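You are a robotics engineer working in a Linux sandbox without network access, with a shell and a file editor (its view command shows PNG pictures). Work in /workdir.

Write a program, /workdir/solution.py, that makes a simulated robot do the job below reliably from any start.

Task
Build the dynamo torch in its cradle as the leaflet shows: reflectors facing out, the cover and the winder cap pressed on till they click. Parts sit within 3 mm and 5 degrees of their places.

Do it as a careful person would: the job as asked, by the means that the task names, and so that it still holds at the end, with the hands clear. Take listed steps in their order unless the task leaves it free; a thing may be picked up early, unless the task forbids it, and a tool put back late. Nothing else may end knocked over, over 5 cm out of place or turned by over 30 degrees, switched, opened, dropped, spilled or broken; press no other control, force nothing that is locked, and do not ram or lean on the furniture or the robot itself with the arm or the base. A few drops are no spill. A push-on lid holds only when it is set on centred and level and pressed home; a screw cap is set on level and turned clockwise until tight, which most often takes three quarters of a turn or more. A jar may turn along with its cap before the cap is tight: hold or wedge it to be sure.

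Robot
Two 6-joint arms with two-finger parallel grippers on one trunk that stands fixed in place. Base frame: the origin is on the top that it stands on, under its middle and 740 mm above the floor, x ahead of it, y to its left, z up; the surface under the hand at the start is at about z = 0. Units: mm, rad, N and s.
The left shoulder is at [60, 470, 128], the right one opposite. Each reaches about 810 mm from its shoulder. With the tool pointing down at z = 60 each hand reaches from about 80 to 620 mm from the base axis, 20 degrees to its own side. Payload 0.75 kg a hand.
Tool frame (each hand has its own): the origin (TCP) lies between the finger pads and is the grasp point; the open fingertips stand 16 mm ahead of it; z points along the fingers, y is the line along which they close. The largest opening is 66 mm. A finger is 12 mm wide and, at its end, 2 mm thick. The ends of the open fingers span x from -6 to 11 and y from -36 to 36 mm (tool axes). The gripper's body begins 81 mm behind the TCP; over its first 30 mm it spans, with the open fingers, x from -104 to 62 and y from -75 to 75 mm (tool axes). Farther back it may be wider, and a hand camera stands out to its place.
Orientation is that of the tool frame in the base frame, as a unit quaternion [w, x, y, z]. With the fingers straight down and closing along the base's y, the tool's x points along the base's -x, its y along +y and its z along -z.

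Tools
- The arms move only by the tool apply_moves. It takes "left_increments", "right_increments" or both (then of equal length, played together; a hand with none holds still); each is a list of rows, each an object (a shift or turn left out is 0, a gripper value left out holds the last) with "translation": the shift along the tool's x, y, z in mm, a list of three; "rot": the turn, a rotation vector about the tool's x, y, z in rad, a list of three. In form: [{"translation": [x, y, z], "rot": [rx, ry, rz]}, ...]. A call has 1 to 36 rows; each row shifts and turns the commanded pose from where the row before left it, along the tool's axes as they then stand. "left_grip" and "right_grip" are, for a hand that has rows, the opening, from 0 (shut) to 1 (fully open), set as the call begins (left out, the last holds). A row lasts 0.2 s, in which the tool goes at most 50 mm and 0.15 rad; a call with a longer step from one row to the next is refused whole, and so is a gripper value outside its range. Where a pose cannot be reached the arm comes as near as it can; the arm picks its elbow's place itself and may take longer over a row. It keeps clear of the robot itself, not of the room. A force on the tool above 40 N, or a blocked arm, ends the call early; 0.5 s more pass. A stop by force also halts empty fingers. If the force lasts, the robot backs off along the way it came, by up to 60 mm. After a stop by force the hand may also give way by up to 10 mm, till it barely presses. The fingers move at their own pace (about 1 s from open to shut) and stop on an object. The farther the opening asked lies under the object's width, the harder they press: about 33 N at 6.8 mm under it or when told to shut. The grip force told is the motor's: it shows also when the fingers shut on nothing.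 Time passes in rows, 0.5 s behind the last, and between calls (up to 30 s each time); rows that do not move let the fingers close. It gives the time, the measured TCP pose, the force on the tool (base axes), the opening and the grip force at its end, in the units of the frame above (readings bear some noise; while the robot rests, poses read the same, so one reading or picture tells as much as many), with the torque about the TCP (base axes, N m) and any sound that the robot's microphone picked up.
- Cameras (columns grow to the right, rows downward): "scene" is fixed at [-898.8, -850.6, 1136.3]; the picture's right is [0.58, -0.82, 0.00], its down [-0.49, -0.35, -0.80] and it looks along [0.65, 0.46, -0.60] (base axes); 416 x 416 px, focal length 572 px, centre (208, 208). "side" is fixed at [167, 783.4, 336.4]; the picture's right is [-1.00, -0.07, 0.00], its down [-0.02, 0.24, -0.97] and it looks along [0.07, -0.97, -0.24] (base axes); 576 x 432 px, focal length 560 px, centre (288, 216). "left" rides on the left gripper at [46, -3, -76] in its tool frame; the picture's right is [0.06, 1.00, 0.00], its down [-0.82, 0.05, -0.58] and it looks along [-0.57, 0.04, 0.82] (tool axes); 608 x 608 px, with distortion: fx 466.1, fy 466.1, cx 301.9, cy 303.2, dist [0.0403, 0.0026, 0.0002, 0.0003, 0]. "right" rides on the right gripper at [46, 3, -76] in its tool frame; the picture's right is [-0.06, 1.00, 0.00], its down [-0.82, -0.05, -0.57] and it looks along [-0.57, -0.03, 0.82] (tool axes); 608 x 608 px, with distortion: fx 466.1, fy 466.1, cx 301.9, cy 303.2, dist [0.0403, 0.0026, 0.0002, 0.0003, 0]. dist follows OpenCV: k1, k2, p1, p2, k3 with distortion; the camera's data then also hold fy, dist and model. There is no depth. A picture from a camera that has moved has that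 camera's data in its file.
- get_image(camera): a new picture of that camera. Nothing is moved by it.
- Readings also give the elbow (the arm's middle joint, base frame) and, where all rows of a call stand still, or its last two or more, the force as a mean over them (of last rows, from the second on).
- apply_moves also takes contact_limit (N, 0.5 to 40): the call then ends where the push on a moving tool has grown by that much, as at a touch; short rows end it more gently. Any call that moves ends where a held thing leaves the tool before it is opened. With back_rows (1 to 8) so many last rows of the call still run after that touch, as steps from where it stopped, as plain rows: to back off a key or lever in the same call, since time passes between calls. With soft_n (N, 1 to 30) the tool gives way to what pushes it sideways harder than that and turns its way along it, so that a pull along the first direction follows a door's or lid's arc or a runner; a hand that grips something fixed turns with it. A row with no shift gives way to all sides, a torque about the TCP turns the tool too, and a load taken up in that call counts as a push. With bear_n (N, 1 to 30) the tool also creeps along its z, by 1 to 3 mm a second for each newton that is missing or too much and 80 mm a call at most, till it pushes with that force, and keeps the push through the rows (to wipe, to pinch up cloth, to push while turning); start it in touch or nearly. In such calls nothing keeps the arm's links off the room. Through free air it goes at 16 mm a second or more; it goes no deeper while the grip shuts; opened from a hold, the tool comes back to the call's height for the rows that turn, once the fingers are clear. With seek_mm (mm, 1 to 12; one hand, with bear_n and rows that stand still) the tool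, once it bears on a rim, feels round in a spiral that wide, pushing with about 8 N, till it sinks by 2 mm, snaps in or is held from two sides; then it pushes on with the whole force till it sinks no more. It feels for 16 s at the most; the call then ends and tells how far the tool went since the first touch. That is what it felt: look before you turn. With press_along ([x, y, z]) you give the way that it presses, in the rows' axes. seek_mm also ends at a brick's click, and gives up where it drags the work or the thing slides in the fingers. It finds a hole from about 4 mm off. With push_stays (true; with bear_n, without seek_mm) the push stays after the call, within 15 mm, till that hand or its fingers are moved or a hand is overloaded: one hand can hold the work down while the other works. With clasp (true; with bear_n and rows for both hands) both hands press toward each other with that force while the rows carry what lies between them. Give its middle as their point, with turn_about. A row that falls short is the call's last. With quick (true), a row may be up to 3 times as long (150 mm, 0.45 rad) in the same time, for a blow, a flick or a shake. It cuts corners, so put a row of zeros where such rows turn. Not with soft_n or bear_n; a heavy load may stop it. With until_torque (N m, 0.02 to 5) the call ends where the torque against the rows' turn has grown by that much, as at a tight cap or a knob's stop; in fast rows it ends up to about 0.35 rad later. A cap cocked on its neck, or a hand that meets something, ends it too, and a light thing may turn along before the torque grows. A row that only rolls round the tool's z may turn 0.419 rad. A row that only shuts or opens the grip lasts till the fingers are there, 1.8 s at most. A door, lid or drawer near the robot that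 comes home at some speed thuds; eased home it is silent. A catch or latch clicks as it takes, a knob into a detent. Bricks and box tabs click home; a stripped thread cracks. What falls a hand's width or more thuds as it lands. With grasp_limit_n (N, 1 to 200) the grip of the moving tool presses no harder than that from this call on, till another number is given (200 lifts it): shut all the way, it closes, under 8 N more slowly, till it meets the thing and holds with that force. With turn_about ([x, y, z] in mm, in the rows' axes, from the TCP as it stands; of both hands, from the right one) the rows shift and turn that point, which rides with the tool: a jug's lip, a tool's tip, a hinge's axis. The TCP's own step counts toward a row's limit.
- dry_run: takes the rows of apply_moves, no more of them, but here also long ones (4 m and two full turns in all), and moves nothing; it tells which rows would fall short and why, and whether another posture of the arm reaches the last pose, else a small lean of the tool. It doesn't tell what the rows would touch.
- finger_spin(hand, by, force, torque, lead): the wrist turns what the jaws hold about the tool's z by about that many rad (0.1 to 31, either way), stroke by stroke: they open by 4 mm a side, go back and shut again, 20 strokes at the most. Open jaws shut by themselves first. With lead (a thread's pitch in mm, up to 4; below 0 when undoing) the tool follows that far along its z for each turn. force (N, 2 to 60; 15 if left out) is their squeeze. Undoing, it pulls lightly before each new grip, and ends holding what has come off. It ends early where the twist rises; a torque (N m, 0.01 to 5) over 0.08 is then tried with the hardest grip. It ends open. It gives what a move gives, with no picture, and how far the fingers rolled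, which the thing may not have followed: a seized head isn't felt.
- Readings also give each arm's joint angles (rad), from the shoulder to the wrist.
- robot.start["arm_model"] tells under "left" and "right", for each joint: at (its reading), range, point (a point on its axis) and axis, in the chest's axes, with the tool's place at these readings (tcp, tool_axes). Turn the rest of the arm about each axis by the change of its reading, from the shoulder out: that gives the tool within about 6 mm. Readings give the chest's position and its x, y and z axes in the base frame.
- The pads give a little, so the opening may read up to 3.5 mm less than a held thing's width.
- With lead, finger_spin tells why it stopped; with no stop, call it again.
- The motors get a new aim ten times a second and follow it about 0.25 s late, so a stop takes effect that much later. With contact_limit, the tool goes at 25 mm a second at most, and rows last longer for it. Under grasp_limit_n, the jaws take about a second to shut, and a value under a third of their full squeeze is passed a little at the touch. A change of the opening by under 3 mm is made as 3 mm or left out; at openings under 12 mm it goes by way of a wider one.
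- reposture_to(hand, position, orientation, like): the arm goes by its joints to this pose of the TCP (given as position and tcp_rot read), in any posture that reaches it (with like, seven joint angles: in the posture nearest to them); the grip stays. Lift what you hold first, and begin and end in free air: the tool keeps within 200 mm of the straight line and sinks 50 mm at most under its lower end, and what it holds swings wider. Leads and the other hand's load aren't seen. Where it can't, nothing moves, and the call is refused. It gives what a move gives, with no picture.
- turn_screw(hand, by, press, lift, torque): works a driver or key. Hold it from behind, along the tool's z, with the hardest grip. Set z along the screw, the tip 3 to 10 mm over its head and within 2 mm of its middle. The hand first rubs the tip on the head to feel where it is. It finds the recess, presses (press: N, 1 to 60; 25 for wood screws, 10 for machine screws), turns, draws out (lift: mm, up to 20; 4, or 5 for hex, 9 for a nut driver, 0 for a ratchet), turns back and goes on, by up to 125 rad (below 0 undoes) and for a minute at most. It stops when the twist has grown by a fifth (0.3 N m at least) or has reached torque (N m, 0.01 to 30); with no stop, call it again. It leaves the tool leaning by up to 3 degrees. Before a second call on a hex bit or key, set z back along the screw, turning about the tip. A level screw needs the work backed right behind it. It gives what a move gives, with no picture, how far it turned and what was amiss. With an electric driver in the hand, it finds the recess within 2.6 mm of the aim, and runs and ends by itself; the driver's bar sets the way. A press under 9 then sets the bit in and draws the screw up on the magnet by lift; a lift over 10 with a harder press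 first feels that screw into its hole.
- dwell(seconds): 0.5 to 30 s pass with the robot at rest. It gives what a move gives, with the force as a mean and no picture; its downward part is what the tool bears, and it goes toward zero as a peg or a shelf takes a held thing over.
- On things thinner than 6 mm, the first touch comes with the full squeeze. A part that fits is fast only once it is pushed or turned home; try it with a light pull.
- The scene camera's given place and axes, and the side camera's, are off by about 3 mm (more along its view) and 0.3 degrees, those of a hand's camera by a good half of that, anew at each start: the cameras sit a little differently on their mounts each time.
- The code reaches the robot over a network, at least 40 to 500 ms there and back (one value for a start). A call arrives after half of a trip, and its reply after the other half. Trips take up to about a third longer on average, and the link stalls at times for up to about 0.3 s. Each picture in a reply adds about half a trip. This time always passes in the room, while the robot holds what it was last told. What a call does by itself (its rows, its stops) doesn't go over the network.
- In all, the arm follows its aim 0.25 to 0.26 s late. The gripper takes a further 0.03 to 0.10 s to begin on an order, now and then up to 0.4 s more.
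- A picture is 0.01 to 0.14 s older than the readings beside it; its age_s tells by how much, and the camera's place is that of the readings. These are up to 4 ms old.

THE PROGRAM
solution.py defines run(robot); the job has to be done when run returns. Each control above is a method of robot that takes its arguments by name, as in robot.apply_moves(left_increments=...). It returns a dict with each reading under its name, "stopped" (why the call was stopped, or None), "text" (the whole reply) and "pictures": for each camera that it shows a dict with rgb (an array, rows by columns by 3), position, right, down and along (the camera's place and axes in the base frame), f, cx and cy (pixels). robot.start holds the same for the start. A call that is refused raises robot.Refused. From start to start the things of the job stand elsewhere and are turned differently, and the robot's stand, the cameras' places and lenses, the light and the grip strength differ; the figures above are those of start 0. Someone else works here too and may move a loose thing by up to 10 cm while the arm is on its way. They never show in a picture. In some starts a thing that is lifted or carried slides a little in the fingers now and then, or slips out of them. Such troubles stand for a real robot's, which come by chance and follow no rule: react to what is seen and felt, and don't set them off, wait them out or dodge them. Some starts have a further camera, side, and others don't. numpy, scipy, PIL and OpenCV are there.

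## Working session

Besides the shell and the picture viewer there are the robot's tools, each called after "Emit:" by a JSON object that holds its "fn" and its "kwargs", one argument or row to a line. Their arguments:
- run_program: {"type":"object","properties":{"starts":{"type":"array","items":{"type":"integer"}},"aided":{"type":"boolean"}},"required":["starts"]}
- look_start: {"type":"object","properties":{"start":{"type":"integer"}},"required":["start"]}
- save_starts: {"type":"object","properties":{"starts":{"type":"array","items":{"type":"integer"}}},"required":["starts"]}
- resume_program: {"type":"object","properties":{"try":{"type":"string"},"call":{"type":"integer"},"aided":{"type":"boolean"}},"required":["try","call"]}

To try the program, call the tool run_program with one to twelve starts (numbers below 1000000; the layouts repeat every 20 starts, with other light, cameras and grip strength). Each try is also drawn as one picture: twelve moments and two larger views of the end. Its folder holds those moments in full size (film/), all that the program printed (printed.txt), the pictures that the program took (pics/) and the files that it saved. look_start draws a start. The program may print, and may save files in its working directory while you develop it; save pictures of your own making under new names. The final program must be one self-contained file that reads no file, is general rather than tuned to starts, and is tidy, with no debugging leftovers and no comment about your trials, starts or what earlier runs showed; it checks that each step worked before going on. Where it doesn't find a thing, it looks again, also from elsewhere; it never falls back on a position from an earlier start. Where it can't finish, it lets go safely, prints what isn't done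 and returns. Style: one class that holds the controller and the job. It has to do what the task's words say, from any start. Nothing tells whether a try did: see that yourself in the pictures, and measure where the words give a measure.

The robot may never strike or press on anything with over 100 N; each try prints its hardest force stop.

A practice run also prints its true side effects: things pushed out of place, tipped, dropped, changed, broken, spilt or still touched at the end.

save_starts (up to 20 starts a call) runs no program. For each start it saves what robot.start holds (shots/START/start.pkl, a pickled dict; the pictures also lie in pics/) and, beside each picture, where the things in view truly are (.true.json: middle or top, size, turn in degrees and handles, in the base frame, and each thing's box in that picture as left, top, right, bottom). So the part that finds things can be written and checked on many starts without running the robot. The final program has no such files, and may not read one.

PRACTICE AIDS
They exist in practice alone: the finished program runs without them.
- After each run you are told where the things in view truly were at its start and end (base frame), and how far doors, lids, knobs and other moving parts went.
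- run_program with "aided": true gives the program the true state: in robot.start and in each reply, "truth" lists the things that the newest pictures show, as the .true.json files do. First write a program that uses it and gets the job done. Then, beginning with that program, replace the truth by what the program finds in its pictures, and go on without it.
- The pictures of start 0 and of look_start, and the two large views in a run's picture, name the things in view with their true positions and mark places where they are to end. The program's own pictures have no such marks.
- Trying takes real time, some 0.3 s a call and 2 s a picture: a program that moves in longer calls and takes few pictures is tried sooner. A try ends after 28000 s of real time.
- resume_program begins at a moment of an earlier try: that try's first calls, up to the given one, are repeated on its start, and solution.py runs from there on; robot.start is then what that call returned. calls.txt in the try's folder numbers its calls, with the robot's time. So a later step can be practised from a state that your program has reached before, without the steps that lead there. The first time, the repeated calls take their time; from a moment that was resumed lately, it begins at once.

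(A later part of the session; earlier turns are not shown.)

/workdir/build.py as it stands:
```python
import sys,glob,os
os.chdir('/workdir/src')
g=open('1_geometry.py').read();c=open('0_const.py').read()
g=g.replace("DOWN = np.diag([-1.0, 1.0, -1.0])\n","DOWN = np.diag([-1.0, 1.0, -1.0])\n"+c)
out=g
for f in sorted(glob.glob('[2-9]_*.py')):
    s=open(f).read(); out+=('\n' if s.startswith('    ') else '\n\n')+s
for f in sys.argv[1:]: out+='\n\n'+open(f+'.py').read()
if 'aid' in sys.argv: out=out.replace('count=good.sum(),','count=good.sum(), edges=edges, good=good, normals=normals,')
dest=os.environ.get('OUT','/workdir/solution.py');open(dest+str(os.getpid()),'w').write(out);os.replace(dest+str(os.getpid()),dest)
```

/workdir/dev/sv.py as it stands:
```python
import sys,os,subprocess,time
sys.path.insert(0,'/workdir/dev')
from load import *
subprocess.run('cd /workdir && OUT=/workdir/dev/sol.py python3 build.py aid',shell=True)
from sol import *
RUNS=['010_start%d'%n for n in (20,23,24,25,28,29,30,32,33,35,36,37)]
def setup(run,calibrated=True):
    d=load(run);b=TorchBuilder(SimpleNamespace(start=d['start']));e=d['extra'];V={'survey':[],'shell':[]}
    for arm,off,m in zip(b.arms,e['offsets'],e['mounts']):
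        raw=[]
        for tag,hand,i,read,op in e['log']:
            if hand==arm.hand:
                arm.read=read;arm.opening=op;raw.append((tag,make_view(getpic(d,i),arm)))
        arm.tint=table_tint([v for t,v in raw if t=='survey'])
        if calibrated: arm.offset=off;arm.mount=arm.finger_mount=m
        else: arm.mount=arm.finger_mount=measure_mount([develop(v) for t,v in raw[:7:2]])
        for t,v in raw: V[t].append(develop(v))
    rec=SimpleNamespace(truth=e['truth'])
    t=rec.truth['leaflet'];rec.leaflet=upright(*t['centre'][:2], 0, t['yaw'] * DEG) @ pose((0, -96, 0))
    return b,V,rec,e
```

```bash
cd /workdir; cat src/topple.py src/spy.py src/fault.py src/rec.py; sed -n 1,30p src/1_geometry.py; diff -r old/src_d src | head -5; ls runs | tail -3
```

```text
import random
def run(robot):
    rec = Rec(robot); b = TorchBuilder(rec); spy(b, rec)
    rng = random.Random(str(rec.start['left_position']) + str(rec.start['left_ft_force']))
    def tilt(p): return rec.truth[TRUE.get(p.name, p.name)].get('tilt')
    try:
        b.survey()
        for p in PARTS:
            if not p.falls: continue
            def over():
                m = b.inspect(p)
                if m is p:
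                    m = tipped(p, rng.choice([-1e-4, 1e-4])); b.places[p] = b.places[p] @ inv(m.frame)
                b.dropped.add(p)
                flip = upright(0, 0, 0, np.pi); t0 = tipped
                def t1(p, a, m=m):
                    f = pose(R=rot((0, abs(a) - 3, 0))) @ flip @ m.frame; f[0, 3] -= apply(f, (p.waist.x, 0, p.waist.height))[0]
                    f = raised(f, -min(apply(f, s.corners)[:, 2].min() for s in p.solids))
                    return Part(p.name, [moved(s, f) for s in p.solids], *p.keys, period=2 * np.pi, holds=m.holds, angle=3, frame=f)
                b.places[p] = b.places[p] @ flip
                globals()['tipped'] = t1
                try: b.stand_up(p, t1(p, 3))
                finally: globals()['tipped'] = t0
            for _ in range(rng.choice([1, 2])): b.attempt(b.empty_hands, over)
            steps = []
            def up():
                m = b.inspect(p); steps.append((round(getattr(m, 'angle', 0) / DEG), tilt(p)))
                if m is not p: b.stand_up(p, m)
            for _ in range(6):
                b.attempt(b.empty_hands, up)
                if steps and steps[-1][0] == 0: break
            print(p.name, steps)
    except Exception: traceback.print_exc(); traceback.print_exc(file=LOG)
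    print('time', b.reply['time'], rec.n); rec.save(STATE); LOG.close()
TRUE = {'shell':'torch shell','cover':'torch cover','winder':'torch winder'}
def true_pose(rec, part):
    t = rec.truth[TRUE.get(part.name, part.name)]
    return upright(*t['centre'][:2], 0, t['yaw'] * DEG) @ pose((-part.middle[0] if part is WINDER else 0, 0, 0))
def six(T):
    u = untwist(T); return np.r_[u[:3], u[3:] / DEG]
LOG = open('log.txt', 'w'); STATE = []
def spy(b, rec):
    import builtins
    def log(*a): print('%4d' % rec.n, *a, file=LOG, flush=True)
    def tr(p):
        t = rec.truth.get(TRUE.get(p.name, p.name)); return '' if t is None else 'T %s y%s t%s' % (t['centre'], t['yaw'], t.get('tilt'))
    def hook(n, after, before=None):
        f = getattr(b, n)
        def g(*a, **k):
            s = before(*a) if before else None
            r = f(*a, **k); after(r, s, *a); return r
        setattr(b, n, g)
    G = globals(); last = {}
    for n in ('refine', 'match_standing'):
        def w(f, n=n):
            def g(*a, **k): last[n] = f(*a, **k); last[n + 's'] = last.get(n + 's', [])[-80:] + [last[n]]; return last[n]
            return g
        G[n] = w(G[n])
    hook('locate', lambda r, s, v, p, T, *a: log('locate', p.name, r is not None, 'suits %.2f' % getattr(last.get('match_standing'), 'suits', 0), *(('fit %.2f n %d' % (r.fit, r.count), six(inv(T) @ r.place)[[0, 1, 2, 5]], r.place[:3, 3], round(yaw_of(r.place) / DEG), 'w %.2f s %d' % (r.weakest, r.surplus)) if r else ()), tr(p), 'tip %d' % round(p.angle / DEG) if hasattr(p, 'angle') else ''))
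    hook('measure_load', lambda r, s, arm, *a: log('   load fit %.2f n %d of %d' % (*max(((f.fit, f.count) for f in last['refines'] if f.fit and (not r or np.allclose(arm.mount @ f.pose, arm.load.pose))), default=(0, 0)), len(last['refines'])), arm.load.pose[:3, 3], six(arm.load.pose @ pose(R=rot((0, np.pi, 0))))[3:], 'open', arm.opening), lambda *a: last.update(refines=[]))
    hook('sight_seat', lambda r, s, arm, turn: log('   seat fit %.2f n %d' % (last['refine'].fit, last['refine'].count), six(inv(b.seat(arm.load.part, turn)) @ r)[[0, 1, 5]]))
    hook('lower', lambda r, s, arm, place, off: log('   lower', np.array(off), 'from', s, 'to', b.load_in(arm, place), 'click' * b.clicked), lambda arm, place, off: b.load_in(arm, place))
    hook('press_home', lambda r, s, arm: log('   press', r, 'seated' * r, (rec.n - s[1]), 'sank %.1f' % (s[0] - b.tool(arm)[2, 3]), 'F', b.reply[arm.hand + '_ft_force']), lambda arm: (b.tool(arm)[2, 3], rec.n))
    hook('plan', lambda r, s, p: log('== plan', p.name, r.arm.hand, 'gap %d hold %d lean %d' % (r.gap, r.hold is not p.holds[0], tilt_of(r.tool) / DEG), '' if r.onward is None else r.onward[:2, 3]))
    hook('find', lambda r, s, p, *a: log('find', p.name, len(r), b.places[p][:2, 3], round(yaw_of(b.places[p]) / DEG), tr(p)))
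    hook('learn_arm', lambda r, s, arm: log('learn', arm.hand, len(arm.sightings), arm.offset / DEG))
    def seated(r, s, arm, p):
        f = max(last['refines'][-4:-1], key=lambda f: f.fit); log('   seated', p.name, 'fit %.2f n %d' % (f.fit, f.count), six(inv(b.places[p]) @ b.tool(arm) @ arm.mount @ f.pose) if f.fit else '', tr(p), r)
    hook('is_seated', seated)
    def snap(arm):
        r = pic(arm); STATE.append((rec.n, arm.hand, r.read, r.opening, arm.offset.copy(), arm.mount.copy(), arm.tint.copy(), {p.name: T.copy() for p, T in b.places.items()}, None if arm.load is None else (arm.load.part.name, arm.load.pose.copy()), dict(rec.truth))); return r
    pic = b.picture; b.picture = snap
    def pr(*a, **k):
        builtins.print(*a, **k)
        if 'file' not in k: builtins.print('%4d !!' % rec.n, *a, file=LOG, flush=True)
    G['print'] = pr
    note = rec.note
    def note2(r):
        note(r)
        if r.get('heard'): log('      heard', r['heard'])
    rec.note = note2
def run(robot):
    rec = Rec(robot); b = TorchBuilder(rec); spy(b, rec)
    try: b.build()
    except Exception: traceback.print_exc(); traceback.print_exc(file=LOG)
    print('time', b.reply['time'], rec.n, 'fitted', len(b.fitted)); rec.save(STATE); LOG.close()
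import random
spy0 = spy
def spy(b, rec):
    spy0(b, rec)
    rng = random.Random(str(rec.start['left_position'] ) + str(rec.start['left_ft_force']))
    when = {p: rng.choice(['lift', 'way', 'way', 'hover']) for p in PARTS if rng.random() < 0.4}
    print('faults', {p.name: w for p, w in when.items()})
    send = b.send; state = {}
    def drop(arm, rows, opening, k):
        p = arm.load.part; del when[p]
        send(arm, rows[:k], opening)
        print('DROP', p.name, 'from', (b.tool(arm) @ arm.load.pose)[:3, 3], 'in shell axes', b.load_in(arm, b.places[SHELL]))
        rest = rows[k:k + 1] or [{}]
        b.take_readings(rec.apply_moves(**{arm.hand + '_increments': rest, arm.hand + '_grip': min(1, (arm.opening + 9) / 66)}))
        send(arm, [{}], 0)
    def send2(arm, rows, opening=None):
        if arm.load is not None and arm.load.part in when:
            names = [f.name for f in traceback.extract_stack()]; w = when[arm.load.part]
            if w == 'lift' and 'take_hold' in names: return drop(arm, rows, opening, len(rows))
            if w == 'way' and 'drive' in names: return drop(arm, rows, opening, rng.randrange(1, len(rows) + 1))
            if w == 'hover' and 'drive' in names and 'insert' in names: return drop(arm, rows, opening, len(rows))
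        send(arm, rows, opening)
    b.send = send2

import pickle, time, traceback
np.set_printoptions(precision=2, suppress=True, linewidth=190)
class Rec:
    def __init__(s, robot):
        s.r = robot; s.start = robot.start; s.Refused = robot.Refused; s.calls = []; s.n = 0; s.truth = {}
        s.note(robot.start)
    def note(s, r):
        for t in r.get('truth', None) or []:
            s.truth[t['name']] = t
    def __getattr__(s, name):
        f = getattr(s.r, name)
        def call(**kw):
            s.n += 1
            try: r = f(**kw)
            except s.Refused as e:
                s.calls.append((name, kw, str(e))); print('   REFUSED', name, e); raise
            s.note(r)
            k = dict(r); k['pictures'] = {c: {a: (cv2.imencode('.png', b)[1] if a == 'rgb' else b) for a, b in p.items()} for c, p in r.get('pictures', {}).items()}
            s.calls.append((name, kw, k))
            if r.get('stopped'): print('   STOPPED', s.n, name, r['stopped'])
            return r
        return call
    def save(s, extra=None): pickle.dump(dict(start=s.start, calls=s.calls, extra=extra), open('rec.pkl', 'wb'))
"""Builds the dynamo torch in its cradle, with two soft arms and their hand cameras.

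The hands first look round the table and calibrate their arms on the torch's shell. Then, in the leaflet's order,
each part is measured by fitting its model to a picture, taken, measured again in the fingers and lowered into its
seat. The cover and the cap are pressed till they click; every other part is checked in a picture.
"""
from itertools import product
from types import SimpleNamespace

import cv2
import numpy as np
from scipy.ndimage import gaussian_filter1d
from scipy.optimize import least_squares
from scipy.spatial import cKDTree
from scipy.spatial.transform import Rotation

DEG = np.pi / 180
DOWN = np.diag([-1.0, 1.0, -1.0])


# ---------------------------------------------------------------- poses (4 x 4, mm and rad)

def rot(vector):
    return cv2.Rodrigues(np.asarray(vector, float).reshape(3, 1))[0]


def rotvec(R):
    return Rotation.from_matrix(R).as_rotvec()


diff -r old/src_d/0_const.py src/0_const.py
18a19,20
> TIPPING_LEANS = np.array([35, 25, 12, 0]) * DEG             # the hand's leans to take a fallen part with
> RIGHTING_LEAN = 45 * DEG                                    # and its lean the other way to set it down with
36c38
027_start776828
027_start814655
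027_start990196
```

```bash
cd /workdir; python3 build.py rec spy topple && python3 -c "import solution" && echo ok
```

```text
ok
```

Emit:
{"fn": "run_program", "kwargs": {
  "starts": [0,5],
  "aided": true
}}

```text
start 0: the program ran to its end; ended at 917 s after 622 calls; force stops 0; side effects: none; picture: runs/028_start0/film.png
truly, at the start (base frame, mm): reflector block middle [156.0, -56.0, 13.0], turned 57.0 degrees; cell pack middle [148.0, 153.0, 11.0], turned -131.0 degrees; dynamo middle [217.0, 82.0, 9.0], turned -51.0 degrees; small gear middle [369.0, -18.0, 7.0], turned -53.0 degrees; drive gear middle [343.0, -113.0, 15.0], turned -167.0 degrees; torch winder middle [60.0, -270.0, 13.0], turned 55.0 degrees; torch cover middle [279.0, -331.0, 13.0], turned -87.0 degrees; winder cap middle [158.0, 12.0, 6.0], turned 164.0 degrees; leaflet middle [533.0, -12.0, 133.0], turned -108.0 degrees; torch shell middle [256.0, -50.0, 29.0], turned -103.0 degrees; parts bin middle [421.0, -641.0, 63.0], turned -13.0 degrees
truly, at the end (base frame, mm): reflector block middle [115.0, -78.0, 13.0], turned 60.0 degrees; cell pack middle [151.0, 200.0, 9.0], turned 1.0 degrees; dynamo middle [218.0, 119.0, 9.0], turned -10.0 degrees; small gear middle [388.0, -25.0, 7.0], turned -17.0 degrees; drive gear middle [393.0, -268.0, 15.0], turned 105.0 degrees; torch winder middle [53.0, -215.0, 13.0], turned 93.0 degrees; torch cover middle [279.0, -331.0, 13.0], turned -87.0 degrees; winder cap middle [117.0, 23.0, 6.0], turned -172.0 degrees; torch shell middle [256.0, -50.0, 29.0], turned -103.0 degrees; parts bin middle [421.0, -641.0, 63.0], turned -13.0 degrees; leaflet middle [533.0, -12.0, 133.0], turned -108.0 degrees
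reflector block [(-90, 90), (0, 0)]
Setback: the fingers do not get down beside the cell pack.
cell pack [(90, 90), (180, 167), (90, 90), (180, 0), (90, 90), (180, 167)]
Setback: the dynamo is not where it was.
dynamo [(139, 180), (180, 180), (90, 90), (0, 0)]
   STOPPED 465 apply_moves stopped in row 4 (right hand): the held thing left the tool; the commanded pose is now the measured one
Setback: the right arm was stopped: the small gear is not in the fingers.
small gear [(0, 0)]
drive gear [(0, 0)]
winder [(-90, 90), (0, 0)]
winder cap [(90, 85), (0, 0)]
time 916.9 622

start 5: the program ran to its end; ended at 768 s after 517 calls; force stops 1, the hardest at 40 N; side effects: none; picture: runs/028_start5/film.png
truly, at the start (base frame, mm): reflector block middle [287.0, 344.0, 13.0], turned 123.0 degrees; cell pack middle [351.0, 244.0, 11.0], turned -130.0 degrees; dynamo middle [470.0, 77.0, 9.0], turned 50.0 degrees; small gear middle [192.0, 92.0, 7.0], turned -104.0 degrees; drive gear middle [459.0, 170.0, 15.0], turned -97.0 degrees; torch winder middle [492.0, -86.0, 13.0], turned -127.0 degrees; torch cover middle [495.0, -268.0, 13.0], turned 165.0 degrees; winder cap middle [392.0, -73.0, 6.0], turned 174.0 degrees; torch shell middle [360.0, 63.0, 29.0], turned -80.0 degrees; leaflet middle [636.0, 160.0, 133.0], turned -78.0 degrees
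truly, at the end (base frame, mm): reflector block middle [281.0, 352.0, 13.0], turned 30.0 degrees; cell pack middle [339.0, 253.0, 9.0], turned 30.0 degrees; dynamo middle [460.0, 93.0, 9.0], turned -36.0 degrees; small gear middle [191.0, 75.0, 7.0], turned -117.0 degrees; drive gear middle [451.0, 237.0, 15.0], turned 134.0 degrees; torch winder middle [492.0, -86.0, 13.0], turned -127.0 degrees; torch cover middle [495.0, -268.0, 13.0], turned 165.0 degrees; winder cap middle [395.0, -108.0, 6.0], turned -146.0 degrees; torch shell middle [360.0, 63.0, 29.0], turned -80.0 degrees; leaflet middle [636.0, 160.0, 133.0], turned -78.0 degrees; insulating tape middle [553.0, 645.0, 10.0], turned -80.0 degrees
reflector block [(90, 90), (0, 0)]
cell pack [(90, 90), (180, 180), (90, 90), (180, 0), (90, 90), (180, 171)]
dynamo [(90, 90), (0, 0)]
   STOPPED 393 apply_moves stopped in row 1 (left hand): the force on the tool passed its limit at 40 N (the readings are from after the stop); the commanded pose is now the measured one
Setback: the left arm was stopped: stopped in row 1 (left hand): the force on the tool passed its limit at 40 N (the readings are from after the stop); the commanded pose is now the measured one.
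Setback: the fingers have no good hold of the small gear.
small gear [(0, 0)]
drive gear [(0, 0)]
Setback: no arm can stand the winder up.
winder [(0, 0)]
winder cap [(90, 88), (0, 0)]
time 767.2 517
```

```bash
cd /workdir; grep -n "locate cell" runs/028_start0/log.txt | cut -c1-220 | tail -32; echo; grep -n "locate dynamo" runs/028_start0/log.txt | cut -c1-220 | tail -24; cat dev/rs.py
```

```text
41: 162 locate cell pack True suits 0.82 fit 0.99 n 101 [-0.65  0.14  0.74  0.12] [152.81 152.48   0.79] 50 w 0.98 s 99 T [148.0, 153.0, 11.0] y-131.0 t0 tip 172
42: 164 locate cell pack True suits 0.82 fit 0.98 n 100 [ 0.25  0.03 -0.18  0.01] [152.95 152.68   0.61] 50 w 0.98 s 96 T [148.0, 153.0, 11.0] y-131.0 t0 tip 172
47: 185 locate cell pack False suits 0.72 T [150.0, 201.0, 9.0] y0.0 t90 
48: 185 locate cell pack True suits 0.94 fit 0.70 n 103 [-4.67  0.59 -2.45  1.87] [154.79 200.86   0.2 ] 2 w 0.96 s 15 T [150.0, 201.0, 9.0] y0.0 t90 tip 90
49: 185 locate cell pack True suits 0.94 fit 0.46 n 66 [ -4.51   2.58  -0.09 176.18] [155.   202.85  -0.09] 176 w 0.51 s -88 T [150.0, 201.0, 9.0] y0.0 t90 tip 180
50: 188 locate cell pack True suits 0.97 fit 0.93 n 82 [ 0.48 -0.35  1.68 -1.63] [155.28 200.53   1.88] 0 w 1.00 s 70 T [150.0, 201.0, 9.0] y0.0 t90 tip 90
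51: 191 locate cell pack True suits 0.96 fit 0.70 n 62 [-0.12  0.02 -0.32  0.06] [155.16 200.55   1.56] 0 w 1.00 s 10 T [150.0, 201.0, 9.0] y0.0 t90 tip 90
56: 212 locate cell pack True suits 0.72 fit 0.63 n 108 [-6.45  0.69  1.02  1.17] [152.46 200.3    1.02] 1 w 0.72 s -18 T [150.0, 199.0, 12.0] y0.0 t167 
57: 212 locate cell pack False suits 0.83 T [150.0, 199.0, 12.0] y0.0 t167 tip 90
58: 212 locate cell pack True suits 0.95 fit 0.76 n 108 [  -6.46    0.71    0.97 -178.81] [152.45 200.32   0.97] -179 w 1.00 s 38 T [150.0, 199.0, 12.0] y0.0 t167 tip 180
59: 215 locate cell pack True suits 0.96 fit 1.00 n 74 [-0.73  1.16 -0.66 -0.73] [153.2  199.18   0.31] -180 w 1.00 s 74 T [150.0, 199.0, 12.0] y0.0 t167 tip 180
60: 217 locate cell pack True suits 0.95 fit 0.75 n 74 [ 0.15  0.02  0.01 -0.05] [153.04 199.16   0.32] -180 w 0.71 s 24 T [150.0, 199.0, 12.0] y0.0 t167 tip 180
65: 237 locate cell pack False suits 0.72 T [151.0, 200.0, 9.0] y1.0 t90 
66: 237 locate cell pack True suits 0.95 fit 0.72 n 106 [-3.39  0.16 -2.44  2.01] [155.9  200.6    0.21] 2 w 0.94 s 24 T [151.0, 200.0, 9.0] y1.0 t90 tip 90
67: 237 locate cell pack False suits 0.94 T [151.0, 200.0, 9.0] y1.0 t90 tip 180
68: 240 locate cell pack True suits 0.98 fit 0.93 n 82 [ 0.39 -0.12  1.88 -1.22] [156.29 200.49   2.09] 1 w 1.00 s 70 T [151.0, 200.0, 9.0] y1.0 t90 tip 90
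69: 243 locate cell pack True suits 0.96 fit 0.67 n 63 [ 0.06 -0.16 -0.51  0.16] [156.35 200.33   1.59] 1 w 0.92 s 1 T [151.0, 200.0, 9.0] y1.0 t90 tip 90
74: 265 locate cell pack True suits 0.84 fit 0.77 n 132 [-0.37  0.11  0.42  0.84] [159.64 199.92   0.42] 1 w 1.00 s 54 T [155.0, 199.0, 11.0] y0.0 t0 
75: 265 locate cell pack False suits 0.77 T [155.0, 199.0, 11.0] y0.0 t0 tip 90
76: 265 locate cell pack True suits 0.87 fit 0.93 n 133 [  -0.77    0.83    1.62 -179.08] [159.24 200.65   1.62] -179 w 1.00 s 113 T [155.0, 199.0, 11.0] y0.0 t0 tip 180
77: 268 locate cell pack True suits 0.85 fit 0.99 n 73 [-1.19  1.82 -1.59 -0.38] [160.46 198.84   0.04] -179 w 0.98 s 71 T [155.0, 199.0, 11.0] y0.0 t0 tip 180
78: 270 locate cell pack True suits 0.85 fit 0.74 n 73 [-0.07 -0.05  0.36  0.04] [160.53 198.89   0.39] -179 w 0.65 s 21 T [155.0, 199.0, 11.0] y0.0 t0 tip 180
83: 290 locate cell pack True suits 0.72 fit 0.52 n 89 [-1.31  1.6  -2.21  0.91] [157.56 201.57  -2.21] 1 w 0.54 s -75 T [150.0, 200.0, 9.0] y-2.0 t90 
84: 290 locate cell pack True suits 0.94 fit 0.67 n 99 [-3.16  0.26 -2.82  1.48] [155.66 200.22  -0.17] 1 w 0.96 s 3 T [150.0, 200.0, 9.0] y-2.0 t90 tip 90
85: 290 locate cell pack True suits 0.94 fit 0.62 n 89 [  -1.31    1.62   -2.27 -179.1 ] [157.56 201.58  -2.27] -179 w 0.61 s -19 T [150.0, 200.0, 9.0] y-2.0 t90 tip 180
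86: 293 locate cell pack True suits 0.98 fit 0.93 n 82 [ 0.25 -0.11  2.24 -1.11] [155.91 200.11   2.07] 0 w 1.00 s 70 T [150.0, 200.0, 9.0] y-2.0 t90 tip 90
87: 295 locate cell pack True suits 0.96 fit 0.73 n 64 [-0.06  0.17 -0.64  0.09] [155.85 200.28   1.43] 0 w 0.98 s 16 T [150.0, 200.0, 9.0] y-2.0 t90 tip 90
92: 315 locate cell pack True suits 0.72 fit 0.69 n 118 [-5.59  0.88  1.29  1.46] [152.5  200.41   1.29] 1 w 0.72 s 12 T [150.0, 199.0, 12.0] y0.0 t167 
93: 315 locate cell pack False suits 0.83 T [150.0, 199.0, 12.0] y0.0 t167 tip 90
94: 315 locate cell pack True suits 0.95 fit 0.83 n 118 [  -5.55    0.9     1.15 -178.38] [152.54 200.42   1.15] -178 w 1.00 s 68 T [150.0, 199.0, 12.0] y0.0 t167 tip 180
95: 318 locate cell pack True suits 0.96 fit 1.00 n 74 [-1.05  1.09 -1.08 -0.83] [153.62 199.36   0.07] -179 w 1.00 s 74 T [150.0, 199.0, 12.0] y0.0 t167 tip 180
96: 320 locate cell pack True suits 0.96 fit 0.74 n 71 [ 0.04 -0.08  0.35 -0.05] [153.58 199.43   0.42] -179 w 0.68 s 21 T [150.0, 199.0, 12.0] y0.0 t167 tip 180

112: 367 locate dynamo False suits 0.32 T [210.0, 127.0, 11.0] y91.0 t90 tip 180
113: 370 locate dynamo True suits 0.79 fit 0.77 n 49 [-0.16  0.11  0.89 -0.21] [218.46 127.18   0.43] 1 w 0.93 s 19 T [210.0, 127.0, 11.0] y91.0 t90 tip 172
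114: 372 locate dynamo True suits 0.81 fit 0.70 n 63 [-0.04 -0.06 -0.63  0.06] [218.42 127.11  -0.2 ] 1 w 0.87 s 9 T [210.0, 127.0, 11.0] y91.0 t90 tip 172
119: 392 locate dynamo True suits 0.63 fit 0.58 n 68 [-0.31 -1.85  0.07 -0.  ] [218.84 118.71   0.07] 0 w 0.71 s -32 T [212.0, 120.0, 9.0] y9.0 t180 
120: 392 locate dynamo False suits 0.49 T [212.0, 120.0, 9.0] y9.0 t180 tip 90
121: 392 locate dynamo True suits 0.71 fit 0.67 n 47 [ -0.92  -1.03   3.51 -56.6 ] [218.22 119.53   0.73] -57 w 0.87 s 1 T [212.0, 120.0, 9.0] y9.0 t180 tip 139
122: 392 locate dynamo True suits 0.82 fit 0.65 n 57 [  -1.45   -0.32   -0.46 -158.69] [217.69 120.24  -0.46] -159 w 0.94 s -5 T [212.0, 120.0, 9.0] y9.0 t180 tip 180
123: 395 locate dynamo False suits 0.54 T [212.0, 120.0, 9.0] y9.0 t180 tip 139
125: 398 locate dynamo True suits 0.62 fit 0.62 n 75 [ 0.29 -0.67 -0.41 -0.  ] [218.51 118.86   0.32] 0 w 0.72 s -15 T [212.0, 120.0, 9.0] y9.0 t180 
126: 398 locate dynamo False suits 0.50 T [212.0, 120.0, 9.0] y9.0 t180 tip 90
127: 398 locate dynamo True suits 0.72 fit 0.64 n 48 [ -0.29  -0.37   1.66 -63.89] [217.93 119.16  -0.4 ] -64 w 0.83 s -6 T [212.0, 120.0, 9.0] y9.0 t180 tip 139
128: 398 locate dynamo True suits 0.82 fit 0.66 n 58 [  -0.67    0.75   -1.21 -168.89] [217.55 120.28  -0.49] -169 w 0.98 s -2 T [212.0, 120.0, 9.0] y9.0 t180 tip 180
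129: 401 locate dynamo True suits 0.89 fit 0.98 n 42 [-0.45  0.28  0.31 -6.59] [218.05 120.1   -0.18] -175 w 0.95 s 40 T [212.0, 120.0, 9.0] y9.0 t180 tip 180
130: 403 locate dynamo True suits 0.89 fit 0.98 n 43 [-0.07  0.3  -0.01 -2.86] [218.14 119.81  -0.19] -178 w 0.95 s 41 T [212.0, 120.0, 9.0] y9.0 t180 tip 180
135: 423 locate dynamo False suits 0.26 T [210.0, 120.0, 11.0] y-89.0 t90 
136: 423 locate dynamo True suits 0.78 fit 0.75 n 69 [-2.85  0.27  1.97  0.6 ] [213.03 120.57  -0.18] 1 w 0.83 s 23 T [210.0, 120.0, 11.0] y-89.0 t90 tip 90
137: 423 locate dynamo False suits 0.45 T [210.0, 120.0, 11.0] y-89.0 t90 tip 139
138: 423 locate dynamo False suits 0.31 T [210.0, 120.0, 11.0] y-89.0 t90 tip 180
139: 426 locate dynamo True suits 0.81 fit 0.82 n 78 [-0.1  -0.21 -0.7   0.32] [212.93 120.36  -0.88] 1 w 0.92 s 44 T [210.0, 120.0, 11.0] y-89.0 t90 tip 90
140: 428 locate dynamo True suits 0.77 fit 0.84 n 80 [ 0.03 -0.12 -0.05 -0.04] [212.97 120.24  -0.93] 1 w 0.96 s 50 T [210.0, 120.0, 11.0] y-89.0 t90 tip 90
145: 448 locate dynamo True suits 0.81 fit 0.85 n 97 [ 3.88 -0.13  0.14 -0.  ] [223.61 119.91   0.14] 0 w 0.91 s 63 T [218.0, 119.0, 9.0] y-10.0 t0 
146: 448 locate dynamo False suits 0.47 T [218.0, 119.0, 9.0] y-10.0 t0 tip 90
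147: 448 locate dynamo True suits 0.58 fit 0.50 n 37 [  3.42   0.49   2.84 -59.51] [223.15 120.52   0.06] -60 w 0.75 s -37 T [218.0, 119.0, 9.0] y-10.0 t0 tip 139
148: 448 locate dynamo True suits 0.68 fit 0.60 n 44 [   2.88    1.25   -0.77 -138.27] [222.6  121.29  -0.77] -138 w 0.95 s -14 T [218.0, 119.0, 9.0] y-10.0 t0 tip 180
from sv import *
BY={p.name:p for p in [SHELL]+PARTS}
class Replay:
    def __init__(s,run):
        s.d=load(run);s.b=TorchBuilder(SimpleNamespace(start=s.d['start']));s.S={e[0]:e for e in s.d['extra']}
        s.log=open('/workdir/runs/'+run+'/log.txt').read().split('\n')
    def at(s,n):
        _,hand,read,op,off,m,tint,places,ld,truth=s.S[n][:10];b=s.b
        arm=b.arms[hand=='right'];arm.read=read;arm.opening=op;arm.offset=off;arm.mount=m;arm.tint=tint
        b.places={BY[k]:T for k,T in places.items()};s.truth=truth
        arm.load=None if ld is None else SimpleNamespace(part=BY[ld[0]],pose=ld[1])
        return develop(make_view(getpic(s.d,n-1),arm))
def draw(v,fits,k=3,c=None,r=100):
    im=bgr(v.rgb,.8)
    c=np.array(c if c is not None else project(v,fits[0].pose[:3,3]));im=crop(im,c,r,k)
    for f in fits:
        if not f.fit: continue
        for p,g in zip(project(v,apply(f.pose,f.edges.points)),f.good):
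            q=(p-c+r)*k;cv2.circle(im,(int(q[0]*16),int(q[1]*16)),16,(0,255,0) if g else (255,0,255),-1,cv2.LINE_AA,4)
    return im
```

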